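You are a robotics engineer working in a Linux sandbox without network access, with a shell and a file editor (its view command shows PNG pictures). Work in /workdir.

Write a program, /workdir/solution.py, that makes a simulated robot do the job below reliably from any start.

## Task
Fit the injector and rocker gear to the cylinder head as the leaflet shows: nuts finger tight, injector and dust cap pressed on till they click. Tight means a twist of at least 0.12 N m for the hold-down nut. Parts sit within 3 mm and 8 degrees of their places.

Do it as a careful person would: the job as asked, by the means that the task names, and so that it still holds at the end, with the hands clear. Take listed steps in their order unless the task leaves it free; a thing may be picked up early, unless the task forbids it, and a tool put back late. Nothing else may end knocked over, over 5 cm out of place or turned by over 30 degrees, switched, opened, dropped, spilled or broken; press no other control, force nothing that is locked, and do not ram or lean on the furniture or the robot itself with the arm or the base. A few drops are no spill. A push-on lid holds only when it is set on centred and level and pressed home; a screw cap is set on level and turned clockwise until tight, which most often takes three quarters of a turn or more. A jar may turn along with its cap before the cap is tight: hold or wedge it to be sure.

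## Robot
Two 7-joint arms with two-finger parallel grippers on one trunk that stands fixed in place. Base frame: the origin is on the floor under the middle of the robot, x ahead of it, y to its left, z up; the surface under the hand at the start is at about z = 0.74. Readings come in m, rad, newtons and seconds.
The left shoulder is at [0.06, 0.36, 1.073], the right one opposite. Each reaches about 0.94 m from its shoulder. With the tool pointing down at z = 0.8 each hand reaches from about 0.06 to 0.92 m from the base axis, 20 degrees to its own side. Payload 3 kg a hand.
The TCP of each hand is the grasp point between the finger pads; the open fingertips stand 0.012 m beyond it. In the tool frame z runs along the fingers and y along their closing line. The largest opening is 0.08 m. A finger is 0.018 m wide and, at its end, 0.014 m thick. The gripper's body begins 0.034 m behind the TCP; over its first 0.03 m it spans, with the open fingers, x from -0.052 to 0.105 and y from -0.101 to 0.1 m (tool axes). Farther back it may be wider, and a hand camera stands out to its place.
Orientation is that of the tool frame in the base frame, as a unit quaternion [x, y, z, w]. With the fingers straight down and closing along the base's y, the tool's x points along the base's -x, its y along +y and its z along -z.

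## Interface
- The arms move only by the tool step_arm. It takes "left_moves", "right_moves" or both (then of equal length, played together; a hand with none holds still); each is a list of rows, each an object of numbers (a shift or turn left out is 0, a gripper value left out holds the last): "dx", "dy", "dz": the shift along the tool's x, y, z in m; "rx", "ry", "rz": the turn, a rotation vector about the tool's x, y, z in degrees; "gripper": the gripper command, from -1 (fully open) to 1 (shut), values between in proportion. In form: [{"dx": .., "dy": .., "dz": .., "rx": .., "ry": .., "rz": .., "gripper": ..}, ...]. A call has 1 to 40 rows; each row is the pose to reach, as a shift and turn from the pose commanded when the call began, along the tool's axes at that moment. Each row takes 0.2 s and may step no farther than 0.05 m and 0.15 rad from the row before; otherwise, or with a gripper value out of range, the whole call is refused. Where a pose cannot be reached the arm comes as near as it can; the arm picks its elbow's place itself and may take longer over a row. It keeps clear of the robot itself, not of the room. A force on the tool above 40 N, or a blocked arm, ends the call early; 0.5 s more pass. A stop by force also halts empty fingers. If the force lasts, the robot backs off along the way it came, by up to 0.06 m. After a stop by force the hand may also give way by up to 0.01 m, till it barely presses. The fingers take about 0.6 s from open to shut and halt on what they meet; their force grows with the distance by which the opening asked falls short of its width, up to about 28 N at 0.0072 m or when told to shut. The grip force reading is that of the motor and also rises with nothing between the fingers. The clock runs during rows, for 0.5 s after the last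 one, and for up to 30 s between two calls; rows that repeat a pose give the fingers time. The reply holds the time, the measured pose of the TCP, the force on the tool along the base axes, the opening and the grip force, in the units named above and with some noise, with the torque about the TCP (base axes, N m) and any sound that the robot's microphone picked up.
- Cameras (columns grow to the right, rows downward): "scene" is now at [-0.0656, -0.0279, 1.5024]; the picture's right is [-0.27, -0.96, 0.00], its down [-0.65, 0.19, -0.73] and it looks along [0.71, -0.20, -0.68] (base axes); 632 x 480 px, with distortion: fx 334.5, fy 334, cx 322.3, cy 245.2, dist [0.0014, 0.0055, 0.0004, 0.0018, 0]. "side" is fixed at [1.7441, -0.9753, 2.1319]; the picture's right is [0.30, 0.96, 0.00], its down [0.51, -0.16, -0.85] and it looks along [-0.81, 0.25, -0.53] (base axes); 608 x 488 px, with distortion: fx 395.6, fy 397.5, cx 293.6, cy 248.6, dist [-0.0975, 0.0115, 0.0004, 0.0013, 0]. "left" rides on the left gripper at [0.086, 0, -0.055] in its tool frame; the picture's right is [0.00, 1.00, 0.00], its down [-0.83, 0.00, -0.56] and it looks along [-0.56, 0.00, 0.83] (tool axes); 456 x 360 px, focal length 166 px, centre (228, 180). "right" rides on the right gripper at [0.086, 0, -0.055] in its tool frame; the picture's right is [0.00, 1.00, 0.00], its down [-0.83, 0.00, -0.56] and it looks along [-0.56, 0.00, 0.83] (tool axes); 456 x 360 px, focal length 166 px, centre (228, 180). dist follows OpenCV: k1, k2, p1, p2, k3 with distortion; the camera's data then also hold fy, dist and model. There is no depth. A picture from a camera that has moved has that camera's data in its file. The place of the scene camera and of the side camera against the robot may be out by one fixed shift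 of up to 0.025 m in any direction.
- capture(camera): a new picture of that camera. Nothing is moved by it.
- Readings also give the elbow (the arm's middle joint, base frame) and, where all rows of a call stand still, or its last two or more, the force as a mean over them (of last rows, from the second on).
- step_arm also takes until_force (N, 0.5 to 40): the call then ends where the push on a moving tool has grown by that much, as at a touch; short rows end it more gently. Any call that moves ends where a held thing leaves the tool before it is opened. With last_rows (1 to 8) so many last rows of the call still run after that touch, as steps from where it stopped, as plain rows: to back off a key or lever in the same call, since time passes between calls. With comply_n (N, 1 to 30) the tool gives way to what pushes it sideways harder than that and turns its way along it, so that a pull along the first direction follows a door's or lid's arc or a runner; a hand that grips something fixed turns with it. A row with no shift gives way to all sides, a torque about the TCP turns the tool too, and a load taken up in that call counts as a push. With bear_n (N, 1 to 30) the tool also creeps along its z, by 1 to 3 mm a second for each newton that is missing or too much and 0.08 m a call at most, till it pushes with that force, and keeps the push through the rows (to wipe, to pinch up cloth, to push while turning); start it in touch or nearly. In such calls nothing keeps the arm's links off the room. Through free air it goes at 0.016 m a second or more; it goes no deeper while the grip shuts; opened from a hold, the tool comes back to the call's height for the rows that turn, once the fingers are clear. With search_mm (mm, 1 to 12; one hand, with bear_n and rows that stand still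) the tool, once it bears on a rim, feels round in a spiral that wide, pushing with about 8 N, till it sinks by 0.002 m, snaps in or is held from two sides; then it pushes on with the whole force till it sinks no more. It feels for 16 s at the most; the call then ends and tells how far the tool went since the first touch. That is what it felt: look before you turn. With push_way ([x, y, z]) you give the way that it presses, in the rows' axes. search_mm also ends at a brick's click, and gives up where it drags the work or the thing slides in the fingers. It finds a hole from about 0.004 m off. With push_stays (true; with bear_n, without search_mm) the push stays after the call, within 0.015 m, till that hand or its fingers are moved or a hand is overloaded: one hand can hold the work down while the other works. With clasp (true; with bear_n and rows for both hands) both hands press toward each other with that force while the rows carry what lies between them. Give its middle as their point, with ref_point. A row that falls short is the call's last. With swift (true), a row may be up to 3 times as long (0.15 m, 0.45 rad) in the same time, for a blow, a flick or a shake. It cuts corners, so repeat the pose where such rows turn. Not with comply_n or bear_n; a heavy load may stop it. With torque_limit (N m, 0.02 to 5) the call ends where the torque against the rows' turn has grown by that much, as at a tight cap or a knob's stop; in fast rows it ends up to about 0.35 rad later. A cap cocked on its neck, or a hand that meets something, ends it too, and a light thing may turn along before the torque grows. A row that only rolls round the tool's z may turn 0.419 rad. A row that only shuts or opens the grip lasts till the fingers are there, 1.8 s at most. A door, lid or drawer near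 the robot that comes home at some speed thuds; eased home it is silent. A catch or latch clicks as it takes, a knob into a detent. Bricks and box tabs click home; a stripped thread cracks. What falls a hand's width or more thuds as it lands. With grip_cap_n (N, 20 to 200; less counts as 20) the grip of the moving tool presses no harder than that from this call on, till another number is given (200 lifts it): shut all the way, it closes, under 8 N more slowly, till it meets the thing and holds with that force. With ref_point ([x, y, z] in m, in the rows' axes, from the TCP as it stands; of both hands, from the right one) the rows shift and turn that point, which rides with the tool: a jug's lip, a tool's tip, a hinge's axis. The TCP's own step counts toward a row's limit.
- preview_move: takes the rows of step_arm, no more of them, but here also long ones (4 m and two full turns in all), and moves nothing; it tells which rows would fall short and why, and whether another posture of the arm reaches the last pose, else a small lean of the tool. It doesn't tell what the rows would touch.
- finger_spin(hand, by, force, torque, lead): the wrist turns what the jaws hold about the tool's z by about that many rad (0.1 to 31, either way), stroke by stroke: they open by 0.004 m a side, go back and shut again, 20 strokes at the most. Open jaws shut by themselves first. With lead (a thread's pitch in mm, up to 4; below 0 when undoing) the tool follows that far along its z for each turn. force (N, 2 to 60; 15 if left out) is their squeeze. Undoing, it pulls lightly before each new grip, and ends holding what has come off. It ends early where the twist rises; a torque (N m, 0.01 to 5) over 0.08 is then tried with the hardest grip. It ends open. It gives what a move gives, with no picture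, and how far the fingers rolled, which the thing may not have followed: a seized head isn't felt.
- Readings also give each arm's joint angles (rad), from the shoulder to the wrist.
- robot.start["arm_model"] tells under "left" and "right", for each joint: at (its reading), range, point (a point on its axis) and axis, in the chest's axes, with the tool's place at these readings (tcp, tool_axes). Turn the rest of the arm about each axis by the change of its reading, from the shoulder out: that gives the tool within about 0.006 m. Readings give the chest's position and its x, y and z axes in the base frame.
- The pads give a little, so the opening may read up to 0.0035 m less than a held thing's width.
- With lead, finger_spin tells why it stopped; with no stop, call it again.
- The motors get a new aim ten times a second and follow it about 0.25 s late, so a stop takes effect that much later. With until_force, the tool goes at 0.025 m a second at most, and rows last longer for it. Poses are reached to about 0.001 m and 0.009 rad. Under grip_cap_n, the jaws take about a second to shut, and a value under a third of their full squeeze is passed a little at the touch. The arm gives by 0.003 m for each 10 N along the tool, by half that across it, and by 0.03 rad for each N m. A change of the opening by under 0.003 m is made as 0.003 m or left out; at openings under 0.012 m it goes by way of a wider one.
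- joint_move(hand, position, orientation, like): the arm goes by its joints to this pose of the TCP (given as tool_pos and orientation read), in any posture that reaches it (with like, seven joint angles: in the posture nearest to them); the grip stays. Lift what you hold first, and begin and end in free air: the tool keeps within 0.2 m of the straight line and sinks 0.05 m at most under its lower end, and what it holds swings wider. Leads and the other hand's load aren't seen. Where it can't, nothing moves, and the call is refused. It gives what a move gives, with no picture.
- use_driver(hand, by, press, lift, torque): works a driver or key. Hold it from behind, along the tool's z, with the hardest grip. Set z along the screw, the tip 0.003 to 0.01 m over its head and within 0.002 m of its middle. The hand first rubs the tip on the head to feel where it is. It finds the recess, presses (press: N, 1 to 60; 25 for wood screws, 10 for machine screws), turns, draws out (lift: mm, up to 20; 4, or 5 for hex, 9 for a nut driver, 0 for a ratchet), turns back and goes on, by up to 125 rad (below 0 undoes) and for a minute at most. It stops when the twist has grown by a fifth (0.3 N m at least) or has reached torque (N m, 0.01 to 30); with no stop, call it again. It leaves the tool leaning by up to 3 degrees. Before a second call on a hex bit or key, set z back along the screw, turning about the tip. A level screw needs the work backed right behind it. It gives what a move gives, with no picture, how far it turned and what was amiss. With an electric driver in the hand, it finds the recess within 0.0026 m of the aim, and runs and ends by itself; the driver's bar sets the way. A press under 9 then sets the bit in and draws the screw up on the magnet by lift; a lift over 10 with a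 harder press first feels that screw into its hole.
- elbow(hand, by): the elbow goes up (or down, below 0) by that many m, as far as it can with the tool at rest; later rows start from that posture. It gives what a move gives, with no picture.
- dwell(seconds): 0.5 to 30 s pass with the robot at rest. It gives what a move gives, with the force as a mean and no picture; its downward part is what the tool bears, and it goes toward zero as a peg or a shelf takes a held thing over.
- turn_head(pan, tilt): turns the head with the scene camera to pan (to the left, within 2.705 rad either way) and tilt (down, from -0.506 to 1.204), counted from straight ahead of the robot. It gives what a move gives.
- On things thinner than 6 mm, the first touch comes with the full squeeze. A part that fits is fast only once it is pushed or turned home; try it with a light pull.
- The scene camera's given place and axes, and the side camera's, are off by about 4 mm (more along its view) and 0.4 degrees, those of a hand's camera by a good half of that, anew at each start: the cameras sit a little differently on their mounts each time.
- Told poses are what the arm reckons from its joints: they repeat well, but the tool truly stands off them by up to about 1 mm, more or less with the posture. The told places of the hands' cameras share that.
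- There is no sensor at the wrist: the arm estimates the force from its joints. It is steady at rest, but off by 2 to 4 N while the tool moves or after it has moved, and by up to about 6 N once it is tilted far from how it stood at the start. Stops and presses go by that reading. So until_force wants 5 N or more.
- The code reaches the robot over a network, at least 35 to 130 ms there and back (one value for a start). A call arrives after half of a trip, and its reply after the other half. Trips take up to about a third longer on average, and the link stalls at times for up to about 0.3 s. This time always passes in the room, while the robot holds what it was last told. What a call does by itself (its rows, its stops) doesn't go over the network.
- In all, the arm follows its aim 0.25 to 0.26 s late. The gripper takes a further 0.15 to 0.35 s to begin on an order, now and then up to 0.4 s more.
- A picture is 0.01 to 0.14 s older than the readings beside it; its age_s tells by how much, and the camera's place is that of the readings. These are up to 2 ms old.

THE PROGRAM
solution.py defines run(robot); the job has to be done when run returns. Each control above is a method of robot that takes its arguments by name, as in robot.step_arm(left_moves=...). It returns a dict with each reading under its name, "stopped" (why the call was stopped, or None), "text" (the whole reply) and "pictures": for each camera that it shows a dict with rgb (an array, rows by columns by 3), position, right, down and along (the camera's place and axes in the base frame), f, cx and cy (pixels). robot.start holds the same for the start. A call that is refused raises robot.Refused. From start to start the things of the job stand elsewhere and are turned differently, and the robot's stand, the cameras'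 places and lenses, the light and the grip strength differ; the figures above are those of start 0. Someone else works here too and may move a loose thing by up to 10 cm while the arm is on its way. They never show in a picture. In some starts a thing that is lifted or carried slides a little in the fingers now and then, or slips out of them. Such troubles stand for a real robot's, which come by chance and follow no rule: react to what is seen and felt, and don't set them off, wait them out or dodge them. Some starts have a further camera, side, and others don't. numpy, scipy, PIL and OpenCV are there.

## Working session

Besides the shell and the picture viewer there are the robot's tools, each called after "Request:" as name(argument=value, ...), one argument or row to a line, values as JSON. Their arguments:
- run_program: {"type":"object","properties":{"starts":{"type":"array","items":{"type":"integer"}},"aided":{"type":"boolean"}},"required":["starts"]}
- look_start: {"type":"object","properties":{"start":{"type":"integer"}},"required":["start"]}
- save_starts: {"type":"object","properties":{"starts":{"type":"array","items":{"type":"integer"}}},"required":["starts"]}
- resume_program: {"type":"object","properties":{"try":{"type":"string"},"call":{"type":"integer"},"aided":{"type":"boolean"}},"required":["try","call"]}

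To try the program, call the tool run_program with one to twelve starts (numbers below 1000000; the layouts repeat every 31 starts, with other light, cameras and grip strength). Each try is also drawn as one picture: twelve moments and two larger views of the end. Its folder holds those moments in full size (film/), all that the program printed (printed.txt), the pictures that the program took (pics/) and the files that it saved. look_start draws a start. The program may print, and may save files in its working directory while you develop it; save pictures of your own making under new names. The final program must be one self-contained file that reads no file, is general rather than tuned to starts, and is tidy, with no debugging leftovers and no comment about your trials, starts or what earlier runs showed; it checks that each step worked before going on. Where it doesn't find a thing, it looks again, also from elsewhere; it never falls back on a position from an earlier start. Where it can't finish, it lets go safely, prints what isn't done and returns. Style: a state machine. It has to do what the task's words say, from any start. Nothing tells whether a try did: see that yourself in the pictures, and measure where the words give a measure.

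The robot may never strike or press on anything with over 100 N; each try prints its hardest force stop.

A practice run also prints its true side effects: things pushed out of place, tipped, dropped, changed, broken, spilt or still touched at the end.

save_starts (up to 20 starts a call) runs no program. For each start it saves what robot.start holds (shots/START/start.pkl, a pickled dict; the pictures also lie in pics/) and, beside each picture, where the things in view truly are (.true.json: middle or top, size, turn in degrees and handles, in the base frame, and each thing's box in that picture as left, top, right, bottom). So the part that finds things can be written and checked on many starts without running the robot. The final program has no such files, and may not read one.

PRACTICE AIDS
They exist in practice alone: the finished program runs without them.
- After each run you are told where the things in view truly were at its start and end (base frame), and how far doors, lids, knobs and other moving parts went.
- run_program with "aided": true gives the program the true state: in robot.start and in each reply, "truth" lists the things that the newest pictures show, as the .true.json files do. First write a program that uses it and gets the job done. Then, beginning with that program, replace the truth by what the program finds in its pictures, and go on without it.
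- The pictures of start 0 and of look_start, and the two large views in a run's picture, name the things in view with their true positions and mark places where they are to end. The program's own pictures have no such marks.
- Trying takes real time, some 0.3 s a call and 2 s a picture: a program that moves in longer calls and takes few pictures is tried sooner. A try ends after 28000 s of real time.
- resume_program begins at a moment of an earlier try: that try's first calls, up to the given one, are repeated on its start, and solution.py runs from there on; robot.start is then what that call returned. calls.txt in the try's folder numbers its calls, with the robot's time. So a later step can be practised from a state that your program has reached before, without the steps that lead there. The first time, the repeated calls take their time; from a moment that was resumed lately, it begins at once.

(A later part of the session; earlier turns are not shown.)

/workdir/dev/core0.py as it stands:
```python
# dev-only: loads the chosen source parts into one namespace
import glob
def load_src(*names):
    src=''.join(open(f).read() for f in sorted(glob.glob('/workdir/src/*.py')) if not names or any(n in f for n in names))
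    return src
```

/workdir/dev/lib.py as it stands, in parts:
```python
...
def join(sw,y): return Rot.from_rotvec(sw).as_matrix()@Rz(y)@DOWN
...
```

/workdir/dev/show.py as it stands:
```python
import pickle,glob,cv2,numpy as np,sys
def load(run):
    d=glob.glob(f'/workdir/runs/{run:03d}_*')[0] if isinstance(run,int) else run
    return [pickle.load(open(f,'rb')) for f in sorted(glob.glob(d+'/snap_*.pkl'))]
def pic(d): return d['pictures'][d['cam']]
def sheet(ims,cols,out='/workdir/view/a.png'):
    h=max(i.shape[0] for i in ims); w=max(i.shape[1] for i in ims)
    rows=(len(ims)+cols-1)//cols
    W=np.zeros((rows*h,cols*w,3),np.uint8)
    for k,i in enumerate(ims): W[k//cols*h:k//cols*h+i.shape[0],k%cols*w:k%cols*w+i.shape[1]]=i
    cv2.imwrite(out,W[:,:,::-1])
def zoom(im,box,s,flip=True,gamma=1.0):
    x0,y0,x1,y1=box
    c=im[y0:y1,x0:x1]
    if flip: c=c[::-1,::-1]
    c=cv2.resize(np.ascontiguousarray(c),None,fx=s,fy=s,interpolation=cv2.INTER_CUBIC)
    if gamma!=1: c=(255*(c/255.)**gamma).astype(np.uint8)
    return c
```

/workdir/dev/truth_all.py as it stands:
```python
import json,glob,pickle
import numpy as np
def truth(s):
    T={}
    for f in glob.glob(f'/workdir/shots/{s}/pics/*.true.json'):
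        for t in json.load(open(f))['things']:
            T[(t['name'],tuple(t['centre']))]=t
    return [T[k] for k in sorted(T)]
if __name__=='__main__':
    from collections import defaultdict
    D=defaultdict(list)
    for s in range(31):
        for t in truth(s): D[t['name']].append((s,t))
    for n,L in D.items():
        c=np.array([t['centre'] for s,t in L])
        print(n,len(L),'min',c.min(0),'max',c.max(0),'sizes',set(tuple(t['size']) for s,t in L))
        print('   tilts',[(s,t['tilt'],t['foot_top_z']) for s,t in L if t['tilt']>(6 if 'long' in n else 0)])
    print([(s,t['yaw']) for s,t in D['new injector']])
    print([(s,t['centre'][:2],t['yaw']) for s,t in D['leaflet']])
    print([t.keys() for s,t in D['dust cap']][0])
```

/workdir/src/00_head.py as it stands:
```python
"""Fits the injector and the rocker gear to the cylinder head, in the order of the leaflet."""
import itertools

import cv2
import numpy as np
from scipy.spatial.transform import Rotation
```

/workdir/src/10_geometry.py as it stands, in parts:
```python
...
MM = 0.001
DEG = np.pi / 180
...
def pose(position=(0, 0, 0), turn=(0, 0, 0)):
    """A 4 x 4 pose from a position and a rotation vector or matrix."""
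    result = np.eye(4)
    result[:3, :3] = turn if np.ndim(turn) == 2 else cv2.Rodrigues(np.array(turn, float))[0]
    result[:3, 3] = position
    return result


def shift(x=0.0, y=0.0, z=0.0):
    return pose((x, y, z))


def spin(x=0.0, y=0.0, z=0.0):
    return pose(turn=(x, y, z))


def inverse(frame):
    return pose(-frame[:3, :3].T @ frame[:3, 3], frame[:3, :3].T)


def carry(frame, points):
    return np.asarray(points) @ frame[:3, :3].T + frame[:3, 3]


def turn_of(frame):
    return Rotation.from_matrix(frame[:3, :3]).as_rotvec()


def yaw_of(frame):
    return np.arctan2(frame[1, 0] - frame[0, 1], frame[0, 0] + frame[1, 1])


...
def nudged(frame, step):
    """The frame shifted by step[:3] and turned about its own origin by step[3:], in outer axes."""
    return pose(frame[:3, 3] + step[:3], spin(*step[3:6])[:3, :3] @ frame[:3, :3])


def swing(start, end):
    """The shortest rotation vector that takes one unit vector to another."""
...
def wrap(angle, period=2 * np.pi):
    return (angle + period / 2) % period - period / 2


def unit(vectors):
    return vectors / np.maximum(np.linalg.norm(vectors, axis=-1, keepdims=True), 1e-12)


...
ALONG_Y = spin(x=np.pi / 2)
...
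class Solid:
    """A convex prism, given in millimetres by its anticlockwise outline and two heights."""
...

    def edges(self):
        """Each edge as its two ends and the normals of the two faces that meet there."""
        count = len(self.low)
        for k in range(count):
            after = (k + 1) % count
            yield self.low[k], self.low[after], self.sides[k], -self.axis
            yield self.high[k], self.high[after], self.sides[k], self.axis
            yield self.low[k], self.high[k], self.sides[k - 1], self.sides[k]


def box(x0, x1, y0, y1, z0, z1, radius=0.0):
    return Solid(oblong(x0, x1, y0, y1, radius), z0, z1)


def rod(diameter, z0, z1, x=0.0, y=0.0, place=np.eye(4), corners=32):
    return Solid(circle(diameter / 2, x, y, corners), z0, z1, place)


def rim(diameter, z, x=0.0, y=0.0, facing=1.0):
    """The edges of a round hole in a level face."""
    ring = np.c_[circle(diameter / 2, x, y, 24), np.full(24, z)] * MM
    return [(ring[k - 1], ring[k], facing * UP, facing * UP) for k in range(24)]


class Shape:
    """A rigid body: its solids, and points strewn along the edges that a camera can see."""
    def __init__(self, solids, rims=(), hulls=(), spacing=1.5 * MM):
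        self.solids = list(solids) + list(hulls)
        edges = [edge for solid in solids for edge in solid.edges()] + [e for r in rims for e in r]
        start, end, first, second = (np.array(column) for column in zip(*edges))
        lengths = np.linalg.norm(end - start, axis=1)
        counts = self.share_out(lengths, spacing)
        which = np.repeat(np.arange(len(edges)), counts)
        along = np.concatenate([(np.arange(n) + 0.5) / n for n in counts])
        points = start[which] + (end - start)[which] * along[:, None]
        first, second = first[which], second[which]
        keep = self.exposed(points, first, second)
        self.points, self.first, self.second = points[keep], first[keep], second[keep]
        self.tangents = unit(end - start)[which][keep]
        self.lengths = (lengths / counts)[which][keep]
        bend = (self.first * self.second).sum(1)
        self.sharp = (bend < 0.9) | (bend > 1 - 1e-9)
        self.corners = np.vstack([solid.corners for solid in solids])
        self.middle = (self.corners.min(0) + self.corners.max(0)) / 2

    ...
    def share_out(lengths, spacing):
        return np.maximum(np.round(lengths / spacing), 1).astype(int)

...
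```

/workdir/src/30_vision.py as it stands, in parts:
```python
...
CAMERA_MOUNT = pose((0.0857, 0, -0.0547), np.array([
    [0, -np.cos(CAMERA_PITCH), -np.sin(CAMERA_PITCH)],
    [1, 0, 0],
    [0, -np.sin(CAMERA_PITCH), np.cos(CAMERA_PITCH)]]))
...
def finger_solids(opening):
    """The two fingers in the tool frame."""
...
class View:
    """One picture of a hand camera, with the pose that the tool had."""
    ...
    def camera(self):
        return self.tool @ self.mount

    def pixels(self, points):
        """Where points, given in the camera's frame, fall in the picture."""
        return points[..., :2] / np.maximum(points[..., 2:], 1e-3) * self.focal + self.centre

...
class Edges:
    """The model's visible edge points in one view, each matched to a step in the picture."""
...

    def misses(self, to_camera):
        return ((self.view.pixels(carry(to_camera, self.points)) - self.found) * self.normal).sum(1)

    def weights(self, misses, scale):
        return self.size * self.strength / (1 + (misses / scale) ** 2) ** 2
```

View /workdir/view/a.png

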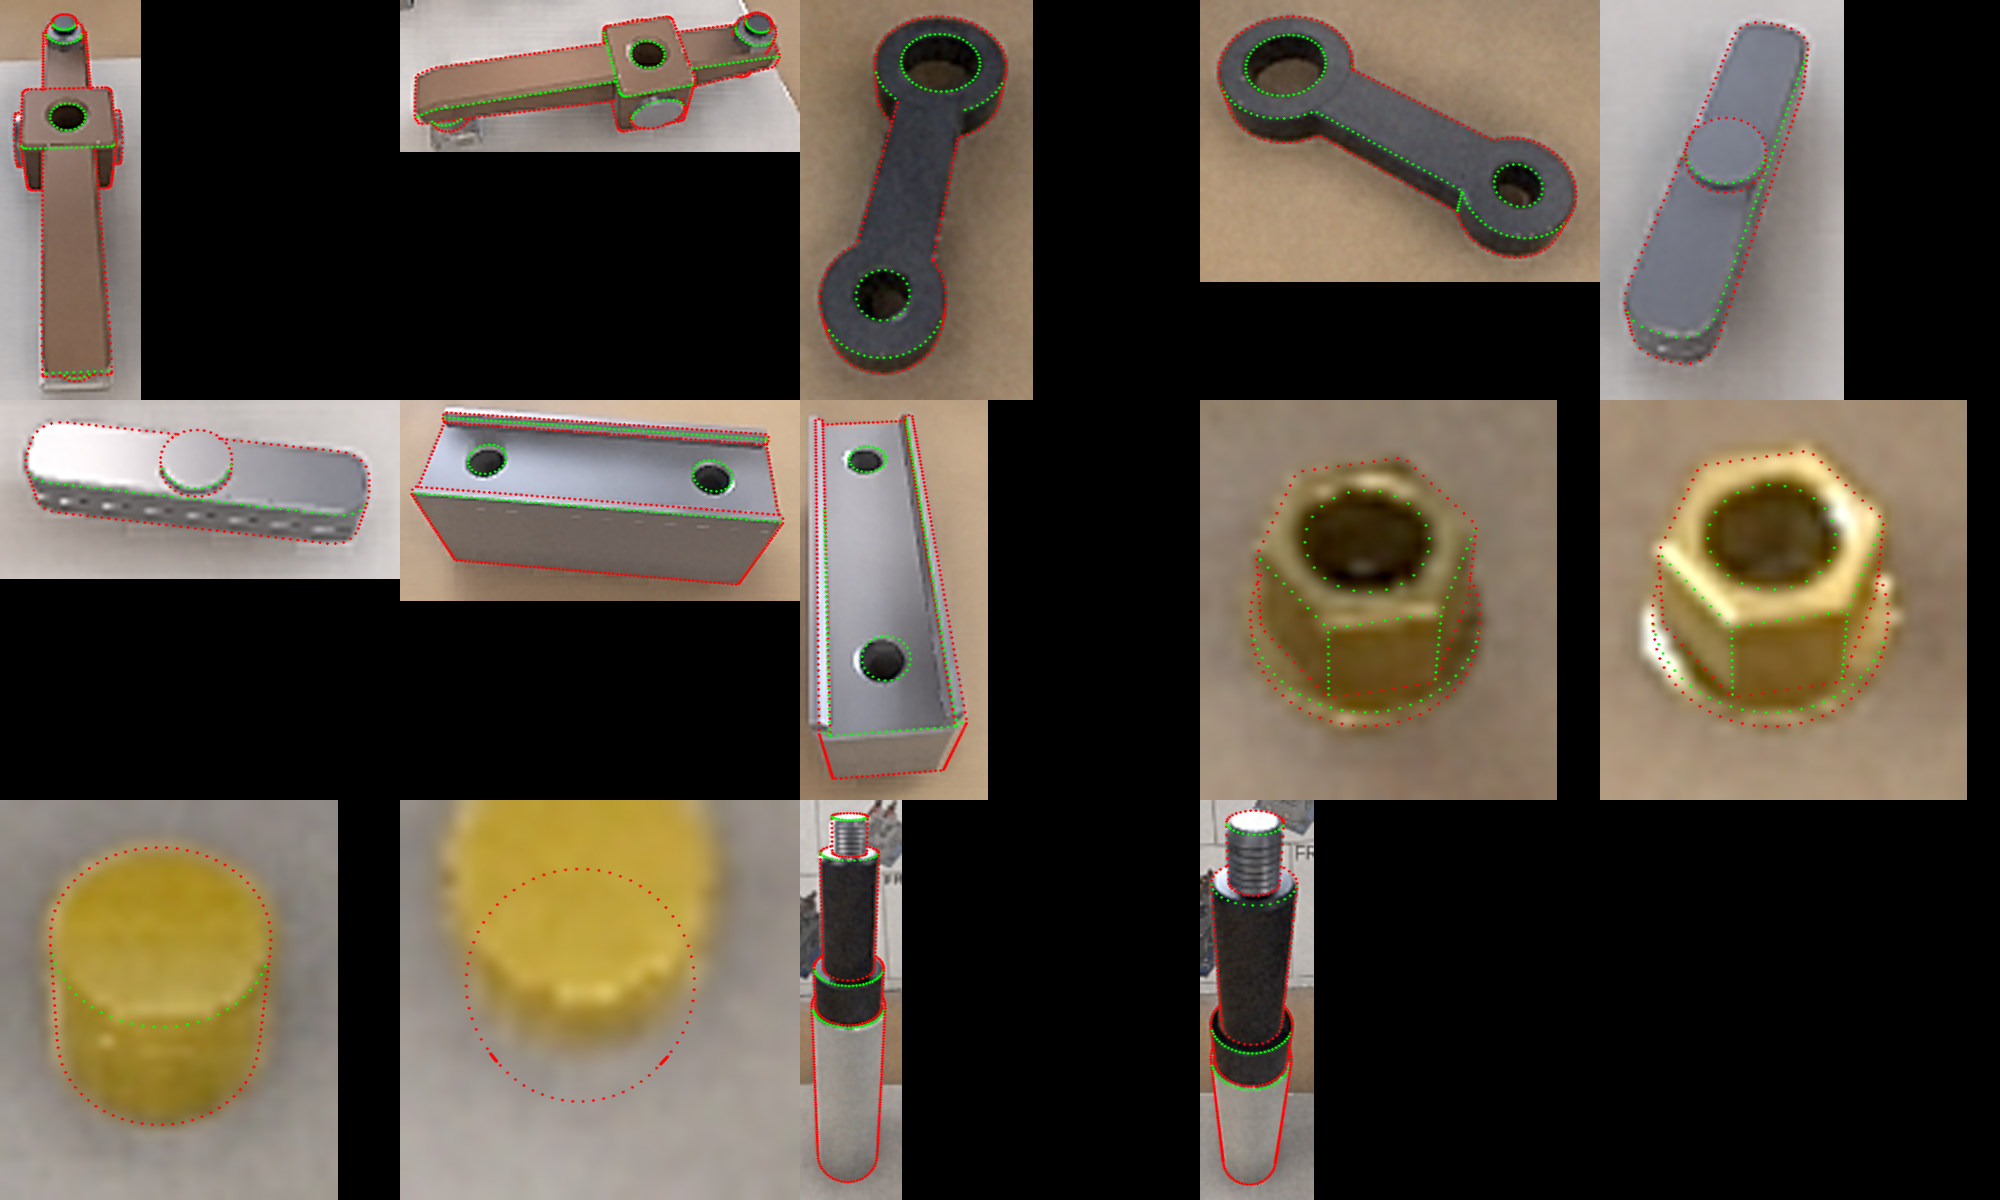

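```bash
cd /workdir && python3 - <<'EOF'
s=open('src/10_geometry.py').read()
s=s.replace('''    def edges(self):
        """Each edge''','''    def top(self, places):
        """The height of the upper surface over each of the places (x, y)."""
        upward = self.normals[:, 2] > 0.02
        normals = self.normals[upward]
        heights = (self.offsets[upward] - places @ normals[:, :2].T) / normals[:, 2]
        return np.clip(heights.min(-1), self.corners[:, 2].min(), self.corners[:, 2].max())

    def moved(self, frame):
        twin = copy.copy(self)
        twin.corners, twin.normals = carry(frame, self.corners), self.normals @ frame[:3, :3].T
        twin.offsets = self.offsets + twin.normals @ frame[:3, 3]
        return twin

    def skin(self, spacing):
        """Points all over the surface."""
        def steps(length):
            return np.linspace(0, 1, int(np.linalg.norm(length, axis=-1).max() / spacing) + 2)[:, None]
        ring = np.vstack([a + steps(b - a)[:-1] * (b - a) for a, b in zip(self.low, np.roll(self.low, -1, 0))])
        rise, spokes = self.high[0] - self.low[0], ring - self.low.mean(0)
        walls = (ring + steps(rise)[:, None] * rise).reshape(-1, 3)
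        floor = (ring - steps(spokes)[1:, None] * spokes).reshape(-1, 3)
        points = np.vstack([walls, floor, floor + rise])
        return points[np.unique(np.round(points / spacing * 1.5), axis=0, return_index=True)[1]]

    def edges(self):
        """Each edge''')
s=s.replace('''        counts = self.share_out(lengths, spacing)
''','''        counts = self.share_out(lengths, spacing)
''')
open('src/10_geometry.py','w').write(s)
s=open('src/00_head.py').read()
s=s.replace('import itertools\n','import copy\nimport functools\nimport itertools\n')
open('src/00_head.py','w').write(s)
EOF
cat > src/20_parts.py <<'EOF'


# ---------------------------------------------------------------- the work

TABLE = 0.74
BOARD = 8 * MM
DOWN = spin(y=np.pi)
VALVES = ((14, 34), (-38, 34), (38, -34), (-14, -34))


def head_shape():
    """The cylinder head; its origin is on the table under the injector bore."""
    solids = [box(-90, 110, -76, 76, 92, 102, 17.7), box(-92, 112, -108, 108, 0, 8),
              rod(32, 100, 122), box(60, 92, -54, 54, 100, 118.5),
              rod(24.3, 100, 140.5, -66), rod(9.5, 140.5, 167.5, -66)]
    hulls = [box(-89, 109, -75, 75, 8, 92, 18)]
    for y in (34, -34):
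        solids.append(rod(9, 118.5, 198, 76, y))
    for x, y in VALVES:
        solids += [rod(28.4, 143, 146, x, y), rod(7.2, 146, 156, x, y)]
        hulls.append(rod(28, 100, 143, x, y, corners=12))
    rims = [rim(18.6, 122), rim(14.4, 102, -70, 56), rim(14.4, 102, -70, -56)]
    return Shape(solids, rims, hulls, 2.5 * MM)


def rocker_shape(length):
    arm = [(-length - 7, 17.3), (-10, 10.9), (-10, 22.2), (-length - 1, 23.5), (-length - 7, 21.3)]
    tail = [(10, 10.6), (42, 14.8), (42, 20.7), (10, 22.2)]
    return Shape([box(-11.6, 11.6, -13.8, 13.8, 0, 23, 2), rod(17, -16.2, 16.2, 0, 12.5, ALONG_Y),
                  Solid(arm, -7.5, 7.5, ALONG_Y), Solid(tail, -7.5, 7.5, ALONG_Y),
                  rod(8, 6, 30, 35), rod(12.6, 20.7, 26.4, 35), rod(12, 8, 12, -length)],
                 [rim(10.6, 23), rim(10.6, 0, facing=-1)], [rod(7, 12, 18, -length, corners=8)])


class Pinch:
    """A way to hold a part: the point between the pads, the jaws' heading and the part's width."""

    def __init__(self, x, z, width, heading=0.0, cost=0.0):
        self.frame = shift(x * MM, 0, z * MM) @ spin(z=heading)
        self.width, self.cost = width * MM, cost


class Kind:
    """A sort of part. It looks the same after a turn by period; a period of 0 means round."""

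    def __init__(self, name, shape, period, pinches):
        self.name, self.shape, self.period, self.pinches = name, shape, period, pinches
        self.turns = np.arange(0, 2 * np.pi - 1e-6, period or 15 * DEG)
        self.skin = np.vstack([solid.skin(4 * MM) for solid in shape.solids])
        self.size = np.ptp(shape.corners, axis=0)


HEAD = head_shape()
INJECTOR = Kind("injector", Shape([rod(7, 0, 15), rod(18, 15, 84.5), rod(26, 84.5, 102),
                                   rod(19.2, 102, 146), rod(11.5, 146, 158)]),
                0, [Pinch(0, 125, 19.2)])
CLAMP = Kind("clamp", Shape([rod(34.5, 0, 11.5), rod(25.6, 0, 11.5, -66), box(-56, -12, -8, 8, 0, 11.4)],
                            [rim(d, z, x, facing=side) for d, x in ((20.8, 0), (10.9, -66))
                             for z, side in ((11.5, 1), (0, -1))]),
             2 * np.pi, [Pinch(-35, 7.5, 16)])
NUT = Kind("nut", Shape([rod(19.5, 0, 2.2), rod(17.3, 2.2, 13, corners=6)],
                        [rim(9.8, 13), rim(9.8, 0, facing=-1)], spacing=MM),
           np.pi / 3, [Pinch(0, 7.5, 15)])
BRIDGE = Kind("bridge", Shape([box(-34, 34, -7.5, 7.5, 0, 11.7, 5.5), rod(14, 11.7, 14.3)],
                              [rim(8.5, 0, x, facing=-1) for x in (26, -26)]),
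              np.pi, [Pinch(0, 7, 15), Pinch(10, 7, 15, cost=0.2), Pinch(18, 7, 15, cost=0.5)])
PEDESTAL = Kind("pedestal", Shape([box(-51.5, 51.5, -16, 16, 0, 40), box(-51.5, 51.5, 13.5, 16, 40, 43),
                                   box(-51.5, 51.5, -16, -13.5, 40, 43)],
                                  [rim(11.4, z, x, facing=side) for x in (34, -34)
                                   for z, side in ((40, 1), (0, -1))]),
                np.pi, [Pinch(0, 34, 33)])
LONG_ROCKER = Kind("long rocker", rocker_shape(88), 2 * np.pi, [Pinch(0, 10, 32.7)])
SHORT_ROCKER = Kind("short rocker", rocker_shape(64), 2 * np.pi, [Pinch(0, 10, 32.7)])
CAP = Kind("dust cap", Shape([rod(17.5, 0, 15)], [rim(12, 0, facing=-1)], spacing=MM),
           0, [Pinch(0, 7.5, 17.5)])


class Step:
    """One picture of the leaflet: a part, its seat on the head and how it is made fast.

    The part meets its counterpart at entry above the seat, and may be let go at slack above it."""

    def __init__(self, name, kind, x, y, z, entry, finish=None, heading=0.0, slack=0.0):
        self.name, self.kind, self.finish = name, kind, finish
        self.seat = shift(x * MM, y * MM, z * MM) @ spin(z=heading)
        self.entry, self.slack = entry * MM, slack * MM


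STEPS = (
    Step("injector", INJECTOR, 0, 0, 38, 84, "press"),
    Step("clamp", CLAMP, 0, 0, 140.5, 56, slack=4),
    Step("clamp nut", NUT, -66, 0, 152.5, 15, "tighten"),
    Step("left bridge", BRIDGE, -12, 34, 151, 5),
    Step("right bridge", BRIDGE, 12, -34, 151, 5),
    Step("pedestal", PEDESTAL, 76, 0, 118.5, 80, heading=np.pi / 2, slack=6),
    Step("long rocker", LONG_ROCKER, 76, 34, 158.5, 40),
    Step("short rocker", SHORT_ROCKER, 76, -34, 158.5, 40),
    Step("left rocker nut", NUT, 76, 34, 182, 16, "tighten"),
    Step("right rocker nut", NUT, 76, -34, 182, 16, "tighten"),
    Step("dust cap", CAP, 0, 0, 184, 12, "press"),
)
EOF
python3 - <<'EOF'
s=open('/workdir/src/30_vision.py').read()
s=s[:s.index('    def misses(self, to_camera):')]
s+='''    def misses(self, to_camera):
        return ((self.view.pixels(carry(to_camera, self.points)) - self.found) * self.normal).sum(1)

    def slopes(self, to_camera, pivot):
        """How the misses grow as the body moves in a frame that is given in the camera's."""
        points = carry(to_camera, self.points)
        depthwise = -(self.normal * points[:, :2]).sum(1) / points[:, 2]
        push = np.c_[self.normal, depthwise] * (self.view.focal / points[:, 2:]) @ pivot[:3, :3]
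        return np.c_[push, np.cross(carry(inverse(pivot), points), push)]

    def weights(self, misses, scale):
        return self.size * self.strength / (1 + (misses / scale) ** 2) ** 2


class Fit:
    """Moves a shape until its edges lie on those in the pictures.

    The spread tells how far it may shift and turn in the pivot's axes. With mount_spread, the
    mount of the camera that took the views is fitted as well."""

    def __init__(self, shape, frame, views, spread, reaches, others=(), pivot=None, mount_spread=None):
        self.shape, self.views, self.others = shape, views, others
        self.pivot = pose(carry(frame, shape.middle)) if pivot is None else pivot
        self.start, self.motion = inverse(self.pivot) @ frame, np.eye(4)
        self.spread = np.r_[spread, () if mount_spread is None else mount_spread]
        for reach in reaches:
            self.matches = self.match(reach)
            for _ in range(3):
                self.improve(max(0.7, reach / 2.5))

    @property
    def frame(self):
        return self.pivot @ self.motion @ self.start

    def match(self, reach):
        matches = [Edges(view, self.shape, self.frame, reach, self.others) for view in self.views]
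        return [edges for edges in matches if edges.count]

    def improve(self, scale):
        with_mount = len(self.spread) > 6
        state = np.r_[self.motion[:3, 3], turn_of(self.motion)]
        if with_mount:
            mount = self.views[0].mount
            state = np.r_[state, mount[:3, 3] - CAMERA_MOUNT[:3, 3], turn_of(mount @ inverse(CAMERA_MOUNT))]
        firmness, pull = np.diag(self.spread ** -2.0), state / self.spread ** 2
        for edges in self.matches:
            back = inverse(edges.view.camera)
            to_camera = back @ self.frame
            misses = edges.misses(to_camera)
            slopes = edges.slopes(to_camera, back @ self.pivot @ pose(self.motion[:3, 3]))
            if with_mount:
                slopes = np.c_[slopes, -edges.slopes(to_camera, pose(turn=mount[:3, :3].T))]
            weights = 0.5 * edges.weights(misses, scale)
            firmness += slopes.T @ (slopes * weights[:, None])
            pull += slopes.T @ (weights * misses)
        step = -np.linalg.solve(firmness, pull)
        self.motion = nudged(self.motion, step[:6])
        if with_mount:
            mount[:] = nudged(mount, step[6:])

    @functools.cached_property
    def tallies(self):
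        """For each view, the length of the edges that should show and of those that do."""
        tallies = []
        for edges in self.match(1.5):
            size = edges.size * np.where(edges.outline, 1.0, 0.7)
            tallies.append((size.sum(), (size * edges.strength * np.exp(-(edges.offset / 0.9) ** 2)).sum()))
        return np.array(tallies).reshape(-1, 2)

    @property
    def support(self):
        expected, found = self.tallies.sum(0)
        return found / (expected + 10)
'''
open('/workdir/src/30_vision.py','w').write(s)
EOF
cat > dev/t_fit.py <<'EOF'
import sys,time; sys.path.insert(0,'/workdir/dev')
from core0 import load_src
t=time.time(); exec(load_src('00_','10_','20_','30_')); print('load',time.time()-t)
from show import *
np.set_printoptions(precision=2,suppress=True,linewidth=170)
for st,h,xy in ((0,'right',(0.639,-0.2094)),(0,'left',(0.639,-0.2094)),(10,'right',(0.64,-0.01)),(10,'left',(0.64,-0.01))):
    mo=CAMERA_MOUNT.copy(); t=time.time()
    V=[View(pic(d),d[h+'_width'],mo) for d in load(f'runs/008_start{st}') if d['cam']==h and d['tag']=='head']
    f=Fit(HEAD,pose((*xy,TABLE)),V,(5e-3,5e-3,1e-3,1e-3,1e-3,0.05),(8,6,4,3,2,1.5,1.5),mount_spread=(3e-3,)*3+(5e-3,)*3)
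    print(st,h,f.frame[:3,3]*1000,turn_of(f.frame)/DEG,(mo[:3,3]-CAMERA_MOUNT[:3,3])*1000,turn_of(mo@inverse(CAMERA_MOUNT))/DEG,f.support,time.time()-t)
    for v in V:
        g=Fit(HEAD,f.frame,[v],(2e-3,2e-3,2e-3,1e-4,1e-4,2e-3),(2,1.5),pivot=pose(carry(f.frame,(0,0,0.15))))
        print('    ',g.motion[:3,3]*1000,round(g.support,2))
EOF
python3 dev/t_fit.py
```

```text
load 0.45220947265625
0 right [ 639.29 -209.38  740.  ] [-0.02 -0.04 -0.09] [-0.21 -1.26  0.31] [0.04 0.24 0.03] 0.7125909059404212 0.40874743461608887
     [ 0.13  0.   -0.07] 0.8
     [-0.16 -0.11  0.23] 0.66
     [ 0.   -0.03  0.11] 0.75
     [-0.15  0.08 -0.18] 0.66
     [ 0.16  0.22 -0.59] 0.65
     [-0.03  0.03  0.04] 0.75
0 left [ 639.75 -210.24  739.73] [-0.03 -0.03 -0.01] [ 1.18  1.27 -1.41] [ 0.16  0.03 -0.07] 0.6698778032935343 0.4175088405609131
     [-0.33 -0.14  0.06] 0.74
     [ 0.05  0.14 -0.01] 0.61
     [-0.   -0.09  0.25] 0.7
     [ 0.15 -0.15 -0.24] 0.62
     [-0.12  0.17 -0.14] 0.64
     [-0.05  0.08  0.1 ] 0.73
10 right [640.01  -9.27 740.17] [-0.   -0.03  0.13] [-1.16 -0.89  2.53] [-0.28  0.29 -0.19] 0.6532644135023988 0.4090290069580078
     [-0.35 -0.02 -0.55] 0.74
     [-0.64 -0.05  0.72] 0.63
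     [ 0.07  0.16 -0.23] 0.71
     [ 0.19 -0.12  0.19] 0.62
     [-0.07  0.31  0.05] 0.56
     [-0.11 -0.25  0.3 ] 0.72
10 left [639.01 -11.04 740.14] [-0.09  0.   -0.56] [ 2.36 -0.28  1.17] [-0.    0.02  0.45] 0.5918907360691507 0.4004790782928467
     [-0.23  0.04 -0.31] 0.68
     [ 0.42 -0.66  0.15] 0.54
     [ 0.01 -0.24  0.24] 0.68
     [ 0.34  0.08 -0.11] 0.56
     [-0.17  0.3  -0.24] 0.58
     [-0.37  0.39  0.26] 0.66
```

```bash
cd /workdir && cat > src/40_arm.py <<'EOF'


# ---------------------------------------------------------------- the arms

WIDEST = 0.08
PAD_DEPTH = 8 * MM
BODY_SKIN = np.vstack([solid.skin(6 * MM) for solid in (
    box(-20, 20, -102, 102, -50, -34), box(-31, 31, -102, 102, -110, -50), box(-52, -28, -16, 16, -85, -43),
    box(72, 107, -13, 13, -85, -46), box(25, 80, -13, 13, -100, -62))])
WRIST_SKIN = rod(100, -270, -110, corners=16).skin(15 * MM)
FOREARM_SKIN = rod(120, -60, 300, corners=16).skin(15 * MM)


class Setback(Exception):
    """Something did not go as planned; the job recovers from it and tries again."""


@functools.lru_cache(maxsize=None)
def finger_skin(millimetres):
    return np.vstack([solid.skin(2.5 * MM) for solid in finger_solids(millimetres * MM)])


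class Link:
    """The robot, with its latest readings."""

    def __init__(self, robot):
        self.robot, self.readings = robot, dict(robot.start)

    def call(self, control, **arguments):
        try:
            reply = getattr(self.robot, control)(**arguments)
        except self.robot.Refused as refusal:
            raise Setback(f"{control} was refused: {refusal}") from refusal
        self.readings.update(reply)
        return reply


class Arm:
    """One arm with its gripper and hand camera."""

    def __init__(self, link, name):
        self.link, self.name, self.side = link, name, 1 if name == "left" else -1
        self.shoulder = np.array(link.readings["chest position"]) + (0.06, 0.36 * self.side, 0)
        self.rest = pose((0.36, 0.52 * self.side, TABLE + 0.4)) @ DOWN
        self.mount = CAMERA_MOUNT.copy()
        self.camera_offsets = []
        self.head = None

    def reading(self, name):
        return self.link.readings[f"{self.name}_{name}"]

    @property
    def tool(self):
        return pose(self.reading("tool_pos"), Rotation.from_quat(self.reading("orientation")).as_matrix())

    @property
    def opening(self):
        return self.reading("width")

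    def look(self):
        picture = self.link.call("capture", camera=self.name)["pictures"][self.name]
        view = View(picture, self.opening, self.mount)
        self.camera_offsets.append(view.tool[:3, 3] - self.tool[:3, 3])
        view.tool[:3, 3] -= np.median(self.camera_offsets, axis=0)
        return view

    # What the arm can reach

    def attitude(self, tool):
        """The tool's lean as a rotation vector, its heading, and that heading from the wrist's middle."""
        lean = swing(-UP, tool[:3, 2])
        outward = tool[:3, 3] - 0.2 * tool[:3, 2] - self.shoulder
        middle = np.arctan2(outward[1], outward[0]) - self.side * np.pi / 4
        roll = wrap(yaw_of(spin(*-lean) @ tool @ DOWN) - middle)
        return lean, middle + roll, roll

    def wrist(self, tool):
        flange = tool[:3, 3] - 0.207 * tool[:3, 2]
        inward = self.shoulder - flange
        return flange + 0.088 * unit(inward - tool[:3, 2] * (inward @ tool[:3, 2]))

    def strain(self, tool):
        """Nought for an easy pose, growing toward the arm's limits and infinite beyond them."""
        lean, _, roll = self.attitude(tool)
        stretch = np.linalg.norm(self.wrist(tool) - self.shoulder)
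        lean, across = np.linalg.norm(lean), -self.side * tool[1, 3]
        if not 0.27 < stretch < 0.708 or abs(roll) > 2.6 or lean > 52 * DEG or across > 0.36:
            return np.inf
        return (max(stretch - 0.66, 0) / 0.05) ** 2 + (roll / 2.4) ** 4 + (lean / 0.6) ** 2 + 2 * max(across, 0)

    def forearm(self, tool):
        """Points on the wrist and on the forearm, whose elbow stands above its line to the shoulder."""
        wrist = self.wrist(tool)
        link = pose(wrist, swing(UP, unit(self.shoulder - wrist)))
        return np.vstack([carry(tool, WRIST_SKIN), carry(link, FOREARM_SKIN)])

    # Moving

    def between(self, start, goal, step=0.045, turn=0.13):
        """Poses from start to goal that keep the wrist's roll within its range."""
        (lean0, heading0, _), (lean1, heading1, _) = self.attitude(start), self.attitude(goal)
        angle = np.linalg.norm(lean1 - lean0) + abs(heading1 - heading0)
        count = int(max(gap(start, goal) / step, angle / turn)) + 1
        return [pose(start[:3, 3] + t * (goal[:3, 3] - start[:3, 3]), lean0 + t * (lean1 - lean0))
                @ spin(z=heading0 + t * (heading1 - heading0)) @ DOWN
                for t in np.arange(1, count + 1) / count]

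    def rows(self, poses, opening=None):
        back, rows = inverse(self.tool), []
        for target in poses:
            change = back @ target
            values = np.r_[change[:3, 3], turn_of(change) / DEG].tolist()
            rows.append(dict(zip(("dx", "dy", "dz", "rx", "ry", "rz"), values)))
            if opening is not None:
                rows[-1]["gripper"] = float(1 - 2 * np.clip(opening / WIDEST, 0, 1))
        return rows

    def play(self, rows, **options):
        return self.link.call("step_arm", **{f"{self.name}_moves": rows}, **options)

    def move(self, *goals, opening=None, step=0.045):
        """Moves through free air."""
        legs = zip((self.tool,) + goals, goals)
        poses = [target for start, goal in legs for target in self.between(start, goal, step)]
        for first in range(0, len(poses), 20):
            chunk = poses[first:first + 20]
            stopped = self.play(self.rows(chunk, opening))["stopped"]
            if stopped or not self.is_at(chunk[-1], 8 * MM):
                raise Setback(f"the {self.name} arm did not get there ({stopped or 'fell short'})")

    def is_at(self, goal, within):
        return gap(self.tool, goal) < within and np.linalg.norm(turn_of(inverse(goal) @ self.tool)) < 10 * within

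    def settle(self, goal):
        """Moves to the goal and works off what the arm lags."""
        for _ in range(3):
            self.move(goal, step=0.02)
            if self.is_at(goal, 0.3 * MM):
                return

    def feel(self, goal, force):
        """Moves slowly to the goal, or until something is touched; tells whether it was."""
        poses = self.between(self.tool, goal, 5 * MM)
        return any(self.play(self.rows(poses[first:first + 40]), until_force=force)["stopped"]
                   for first in range(0, len(poses), 40))

    def grip(self, opening):
        self.play(self.rows([self.tool], opening))
EOF
cat > src/50_plan.py <<'EOF'


# ---------------------------------------------------------------- free space and grips

class Relief:
    """The height of everything on the table, millimetre by millimetre."""

    CORNER = np.array([0.0, -1.05])
    CELLS = (1300, 1900)

    def __init__(self, bodies):
        heights = np.full(self.CELLS, TABLE, np.float32)
        for shape, frame in bodies:
            for solid in shape.solids:
                self.stamp(heights, solid.moved(frame))
        self.grown = {0: heights}

    def cells(self, points):
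        return np.clip(np.round((points[:, :2] - self.CORNER) / MM).astype(int), 0, np.subtract(self.CELLS, 1))

    def stamp(self, heights, solid):
        cells = self.cells(solid.corners)
        low, high = cells.min(0), cells.max(0) + 1
        covered = np.zeros(high - low, np.uint8)
        cv2.fillConvexPoly(covered, cv2.convexHull((cells - low)[:, ::-1].astype(np.int32)), 1)
        inside = np.argwhere(covered) + low
        index = tuple(inside.T)
        heights[index] = np.maximum(heights[index], solid.top(inside * MM + self.CORNER))

    def headroom(self, points, margin):
        """How far the points stay above all that lies within margin millimetres beside them."""
        if margin not in self.grown:
            form = cv2.MORPH_ELLIPSE if margin < 7 else cv2.MORPH_RECT
            self.grown[margin] = cv2.dilate(self.grown[0], cv2.getStructuringElement(form, (2 * margin + 1,) * 2))
        return (points[:, 2] - self.grown[margin][tuple(self.cells(points).T)]).min()

    def crowding(self, arm, tool, opening):
        """Nought where the hand has ample room, more where it is tight, infinite where it collides."""
        fingers, body = carry(tool, finger_skin(round(opening / MM))), carry(tool, BODY_SKIN)
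        if (self.headroom(fingers, 1) < 1 * MM or self.headroom(body, 4) < 2.5 * MM
                or self.headroom(arm.forearm(tool), 15) < 10 * MM):
            return np.inf
        return (1.0 * (self.headroom(fingers, 3) < 1 * MM) + 0.3 * (self.headroom(fingers, 6) < 1 * MM)
                + 0.5 * (self.headroom(body, 10) < 6 * MM))

    def shortfall(self, arm, tool, opening, load):
        """How much higher the hand and its load must be to travel safely."""
        hand = carry(tool, np.vstack([finger_skin(round(opening / MM))[::3], BODY_SKIN, load]))
        return 12 * MM - self.headroom(np.vstack([hand, arm.forearm(tool)]), 15)


class Grip:
    """How a part sits in a hand: the tool's pose in the part's frame."""

    def __init__(self, pinch, flip, pitch):
        self.width, self.pitch = pinch.width, wrap(pitch)
        self.contact = pinch.frame @ spin(z=flip) @ DOWN @ spin(y=pitch)
        self.tool = self.contact @ shift(z=-PAD_DEPTH)
        self.cost = pinch.cost


class Plan:
    """One way to move a part: the arm, the grip and the tool's poses at both ends."""

    def __init__(self, arm, grip, frame, pick, opening, cost):
        self.arm, self.grip, self.frame, self.pick, self.opening, self.cost = arm, grip, frame, pick, opening, cost
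        self.target = None

    def ending(self, target, cost):
        """This plan with the pose that the part is taken to."""
        plan = copy.copy(self)
        plan.target, plan.cost = target, self.cost + cost
        return plan


def backed_off(tool, distance):
    return tool @ shift(z=-distance)


def raised(tool, height):
    return shift(z=height) @ tool


def ways_to_pick(arm, grip, part, relief):
    """The plans that take the part with this grip."""
    for turn in part.kind.turns:
        frame = part.frame @ spin(z=turn)
        pick = frame @ grip.tool
        cost = arm.strain(pick) + arm.strain(backed_off(pick, 0.05))
        if cost == np.inf:
            continue
        for spare, penalty in ((12 * MM, 0.0), (6 * MM, 0.5)):
            opening = grip.width + spare
            crowding = relief.crowding(arm, pick, opening)
            if crowding < np.inf:
                yield Plan(arm, grip, frame, pick, opening, grip.cost + cost + crowding + penalty)


def way_to_seat(arm, grip, step, relief):
    """The best turn of the part on its seat with this grip, and its cost."""
    options = []
    for turn in step.kind.turns:
        seat = step.seat @ spin(z=turn)
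        tool = raised(arm.head @ seat @ grip.tool, step.slack)
        cost = arm.strain(tool) + arm.strain(raised(tool, step.entry + 0.02))
        if cost < np.inf:
            cost += relief.crowding(arm, tool, grip.width + 5 * MM)
        options.append((seat, cost))
    return min(options, key=lambda option: option[1])


def direct_plans(arms, part, step, relief):
    """The plans that take the part to its seat in one go."""
    pitches = [0] if step.finish else np.array([0, -12, 12, -24, 24]) * DEG
    for arm, pinch, flip, pitch in itertools.product(arms, part.kind.pinches, (0, np.pi), pitches):
        grip = Grip(pinch, flip, pitch)
        seat, cost = way_to_seat(arm, grip, step, relief)
        if cost < np.inf:
            for plan in ways_to_pick(arm, grip, part, relief):
                yield plan.ending(seat, cost)
EOF
python3 - <<'EOF'
s=open('/workdir/src/20_parts.py').read()
s=s.replace('''class Pinch:''','''def board_shape(half_x, half_y, *solids):
    return Shape([box(-half_x, half_x, -half_y, half_y, 0, 8), *solids], spacing=4 * MM)


class Pinch:''')
s=s.replace('''HEAD = head_shape()
''','''class Part:
    """A loose part and where it was last seen."""

    def __init__(self, kind, frame):
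        self.kind, self.frame = kind, frame


HEAD = head_shape()
TUBE = Shape([rod(29, 8, 96)])
INJECTOR_BOARD = board_shape(95, 100)
ROCKER_BOARD = board_shape(100, 115, box(-49, -35, 64, 80, 8, 18), box(-25, -11, 0, 16, 8, 18),
                           rod(8, 8, 18, 45, 72), rod(8, 8, 18, 45, 8))
LEAFLET = Shape([Solid([(0, 0), (193, 0), (152, 265), (149, 265)], -210, 210, ALONG_Y)], spacing=6 * MM)
''')
open('/workdir/src/20_parts.py','w').write(s)
EOF
cat > dev/truthpose.py <<'EOF'
# dev-only: poses from the truth lists
def truth_things(T):
    K={'new injector':(INJECTOR,0),'injector clamp':(CLAMP,90),'hold-down nut':(NUT,0),'valve bridge':(BRIDGE,90),'rocker pedestal':(PEDESTAL,0),
       'long rocker arm':(LONG_ROCKER,90),'short rocker arm':(SHORT_ROCKER,90),'dust cap':(CAP,0)}
    parts=[];fix=[]
    for t in T:
        c=np.array(t['centre']); n=t['name']
        if n in K:
            k,o=K[n]; f=pose(c)@spin(z=(t['yaw']+o)*DEG)@shift(*-k.shape.middle); p=Part(k,f); p.tilt=t['tilt']; parts.append(p)
        elif n=='leaflet': fix.append((LEAFLET,pose((c[0],c[1],TABLE))@spin(z=(t['yaw']+90)*DEG)@shift(-0.0966)))
        elif n=='head kit board':
            f=pose((c[0],c[1],TABLE))@spin(z=(t['yaw']+90)*DEG)
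            if t['size'][2]>0.05: fix+=[(INJECTOR_BOARD,f),(TUBE,f@shift(0.05,0.055))]
            else: fix.append((ROCKER_BOARD,f))
    return parts,fix
EOF
cat > dev/t_plan.py <<'EOF'
import sys,time; sys.path.insert(0,'/workdir/dev')
from core0 import load_src
exec(load_src('00_','10_','20_','30_','40_','50_')); exec(open('/workdir/dev/truthpose.py').read())
from truth_all import truth
import pickle
np.set_printoptions(precision=2,suppress=True,linewidth=170)
class R: pass
for s in range(31):
    r=R(); r.start=pickle.load(open(f'/workdir/shots/{s}/start.pkl','rb')); link=Link(r); arms=[Arm(link,n) for n in('left','right')]
    parts,fix=truth_things(truth(s)); inj=[p for p in parts if p.kind is INJECTOR][0]
    head=pose((inj.frame[0,3]-0.054,inj.frame[1,3]-0.291,TABLE))
    for a in arms:a.head=head
    seated=[];out=[];t=time.time()
    for st in STEPS:
        best=None
        for p in parts:
            if p.kind is st.kind:
                rel=Relief([(HEAD,head)]+fix+seated+[(q.kind.shape,q.frame) for q in parts if q is not p])
                for pl in direct_plans(arms,p,st,rel):
                    if best is None or pl.cost<best[0].cost: best=(pl,p)
        if best: out.append(f'{best[0].arm.name[0]}{best[0].cost:.1f}'+(f'p{best[0].grip.pitch/DEG:.0f}' if best[0].grip.pitch else '')); parts.remove(best[1])
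        else:
            c=[p for p in parts if p.kind is st.kind]
            out.append('--'+(str(c[0].frame[:2,3]) if c else '?'))
            if c: parts.remove(c[0])
        seated.append((st.kind.shape,head@st.seat))
    print(s,head[:2,3],' '.join(out),round(time.time()-t,1))
EOF
python3 dev/t_plan.py
```

```text
0 [ 0.64 -0.21] r0.9 r1.4 r1.1 r1.4 --[ 0.9  -0.54] r0.6 --[ 0.63 -0.37] r0.1 r2.4 --[0.69 0.2 ] r0.6 1.4
1 [ 0.69 -0.05] l0.3 r1.1 l0.5 r2.0 r2.5 r1.2 --[ 0.8  -0.24] r1.1 r4.1 --[0.87 0.05] l0.5 1.2
2 [ 0.69 -0.05] l0.3 r1.2 l0.5 r1.6 --[ 0.91 -0.17] r1.2 r0.6p-12 r0.4 --[0.81 0.1 ] --[0.82 0.19] l0.5 1.2
3 [0.64 0.01] l0.0 --[0.74 0.19] l0.3 r1.7 r1.6 r0.7 --[ 0.77 -0.16] r0.8 l0.3 l0.9 l0.3 1.4
4 [ 0.65 -0.1 ] l0.6 l1.5 --[ 0.55 -0.08] r1.6 r1.4 r0.5 r0.4 r0.2 --[0.62 0.22] --[0.84 0.18] r0.7 1.2
5 [0.64 0.  ] l0.0 l1.0 l0.3 r1.7 --[ 0.46 -0.03] --[ 0.85 -0.34] r1.2 r0.9 --[0.5  0.05] --[0.68 0.12] --[0.67 0.25] 1.2
6 [ 0.64 -0.1 ] l0.4 l1.6 l0.7 r1.5 --[ 0.88 -0.47] r0.8 r0.1 r0.1 l1.5 --? --[ 0.84 -0.08] 1.0
7 [ 0.65 -0.11] l0.6 --[0.62 0.06] r0.4 r2.1 --[ 0.89 -0.4 ] --[ 0.82 -0.17] r0.9 r1.1p-12 r1.2 --[0.73 0.12] l0.8 1.2
8 [0.64 0.05] l0.0 l1.5 l0.3 r2.1 r1.6 l1.1 --[0.49 0.04] r0.9 l0.3 l0.3 l0.3 1.4
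9 [ 0.64 -0.1 ] l0.4 --[0.65 0.11] r0.3 --[ 0.47 -0.22] --[ 0.81 -0.21] r0.6 r0.8 r0.1 l1.5 --[0.71 0.25] l0.7 1.3
10 [0.64 0.  ] l0.0 l1.4 l0.3 r1.8 r2.1 l1.6 r1.1 r2.1p12 l0.4 --[0.65 0.26] l0.8 1.5
11 [0.61 0.07] l0.0 l1.6 l0.3 l2.0 r1.6 r1.1 r3.4 r0.8 l0.8 --[0.46 0.1 ] l0.3 1.4
12 [ 0.64 -0.21] r0.7 r2.4 r1.1 r1.4 --[ 0.65 -0.38] r0.5 r1.5 r1.0 --[ 0.59 -0.06] --[0.74 0.13] r0.3 1.2
13 [ 0.63 -0.21] r0.8 r2.2 r0.5 r1.4 r1.5 r0.8 --[ 0.69 -0.36] r1.8 --[ 0.51 -0.16] --[0.78 0.03] --[ 0.78 -0.07] 1.3
14 [ 0.64 -0.29] r0.0 r2.3 r0.3 r1.5 --[ 0.89 -0.57] r0.5 r1.0 --[ 0.47 -0.35] r0.3 --? --[ 0.69 -0.17] 0.9
15 [ 0.76 -0.05] --[0.81 0.24] --[0.74 0.18] r0.3 r1.6 r2.3 --[ 0.91 -0.33] --[ 0.73 -0.24] --[ 0.54 -0.25] --[0.55 0.21] --[0.73 0.1 ] r1.2 0.9
16 [0.65 0.02] l0.0 l1.0 l0.3 r1.8 r1.7 r1.4 r2.2p12 --[ 0.89 -0.26] l0.3 l0.8 l0.3 1.4
17 [ 0.67 -0.32] r0.0 --[0.57 0.02] r0.3 r1.4 r1.6 --[ 0.78 -0.77] r0.0 r2.7p-12 --[ 0.73 -0.2 ] --[ 0.81 -0.05] r0.8 1.1
18 [ 0.67 -0.09] l0.7 l1.4 l0.7 r1.8 r3.4p-12 r0.5 --[ 0.63 -0.09] r1.0 --[0.56 0.13] --[0.66 0.26] --[ 0.56 -0.04] 1.2
19 [ 0.63 -0.11] l0.5 l1.9 l0.9 r1.5 r1.4 r0.5 --[ 0.61 -0.26] r1.0 --[0.53 0.16] --[ 0.53 -0.11] --[ 0.48 -0.06] 1.4
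20 [ 0.69 -0.15] --[0.74 0.14] l3.0 r0.6 r1.4 r1.4 --[ 0.85 -0.54] r0.1 r1.2 r0.8 --[0.81 0.15] r0.5 1.2
21 [ 0.66 -0.13] l1.6 l1.7 l0.9 r1.5 r1.7 r0.7 r0.7 --[ 0.52 -0.21] --[0.58 0.02] --[ 0.66 -0.04] --[ 0.68 -0.  ] 1.2
22 [ 0.64 -0.01] l0.0 l1.6 l0.3 r1.7 r2.6 r0.5 r0.6 r0.8 --[0.66 0.12] --[ 0.81 -0.05] l0.8 1.3
23 [ 0.64 -0.15] l1.2 l1.7 r0.3 r1.4 r2.0p-12 r0.8 --[ 0.85 -0.25] r0.4 --[0.7  0.24] --[0.73 0.1 ] r2.3 1.2
24 [ 0.56 -0.15] l0.6 --[0.69 0.03] l0.9 r1.5 r1.7 r0.8 l6.9p-24 r0.1 --[ 0.49 -0.16] --[ 0.49 -0.1 ] r0.5 1.4
25 [ 0.69 -0.06] l0.5 l1.3 r0.3 r1.5 r1.5 r0.9 --[ 0.79 -0.38] --[ 0.85 -0.47] r1.3 --[0.72 0.27] l0.7 1.2
26 [ 0.59 -0.05] l0.2 l1.4 --[ 0.49 -0.13] r1.5 --[ 0.93 -0.21] r0.7 r0.2 --[ 0.41 -0.11] --[0.56 0.31] --[0.69 0.27] --[0.78 0.03] 1.2
27 [0.65 0.08] l0.0 --[0.69 0.2 ] --[0.56 0.05] --[ 0.55 -0.03] --[ 0.89 -0.18] --[ 0.63 -0.34] l1.4 r1.1p-12 --[0.67 0.32] --[0.75 0.21] l0.6 1.2
28 [ 0.7  -0.07] l1.2 l1.5 l0.6 r1.5 r1.5 r1.5 r1.4p12 --[ 0.56 -0.14] r2.3 --[0.72 0.15] l1.4 1.3
29 [ 0.67 -0.11] l1.3 l1.9 r0.6 r1.4 r1.4 --[ 0.89 -0.34] r0.1 r2.2p-12 r1.3 --[0.78 0.2 ] l1.4 1.2
30 [ 0.64 -0.1 ] l0.4 l1.5 l0.7 r1.5 r1.6 r0.9 r0.9 --[ 0.61 -0.39] r0.8 r1.7 l0.7 1.3
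```

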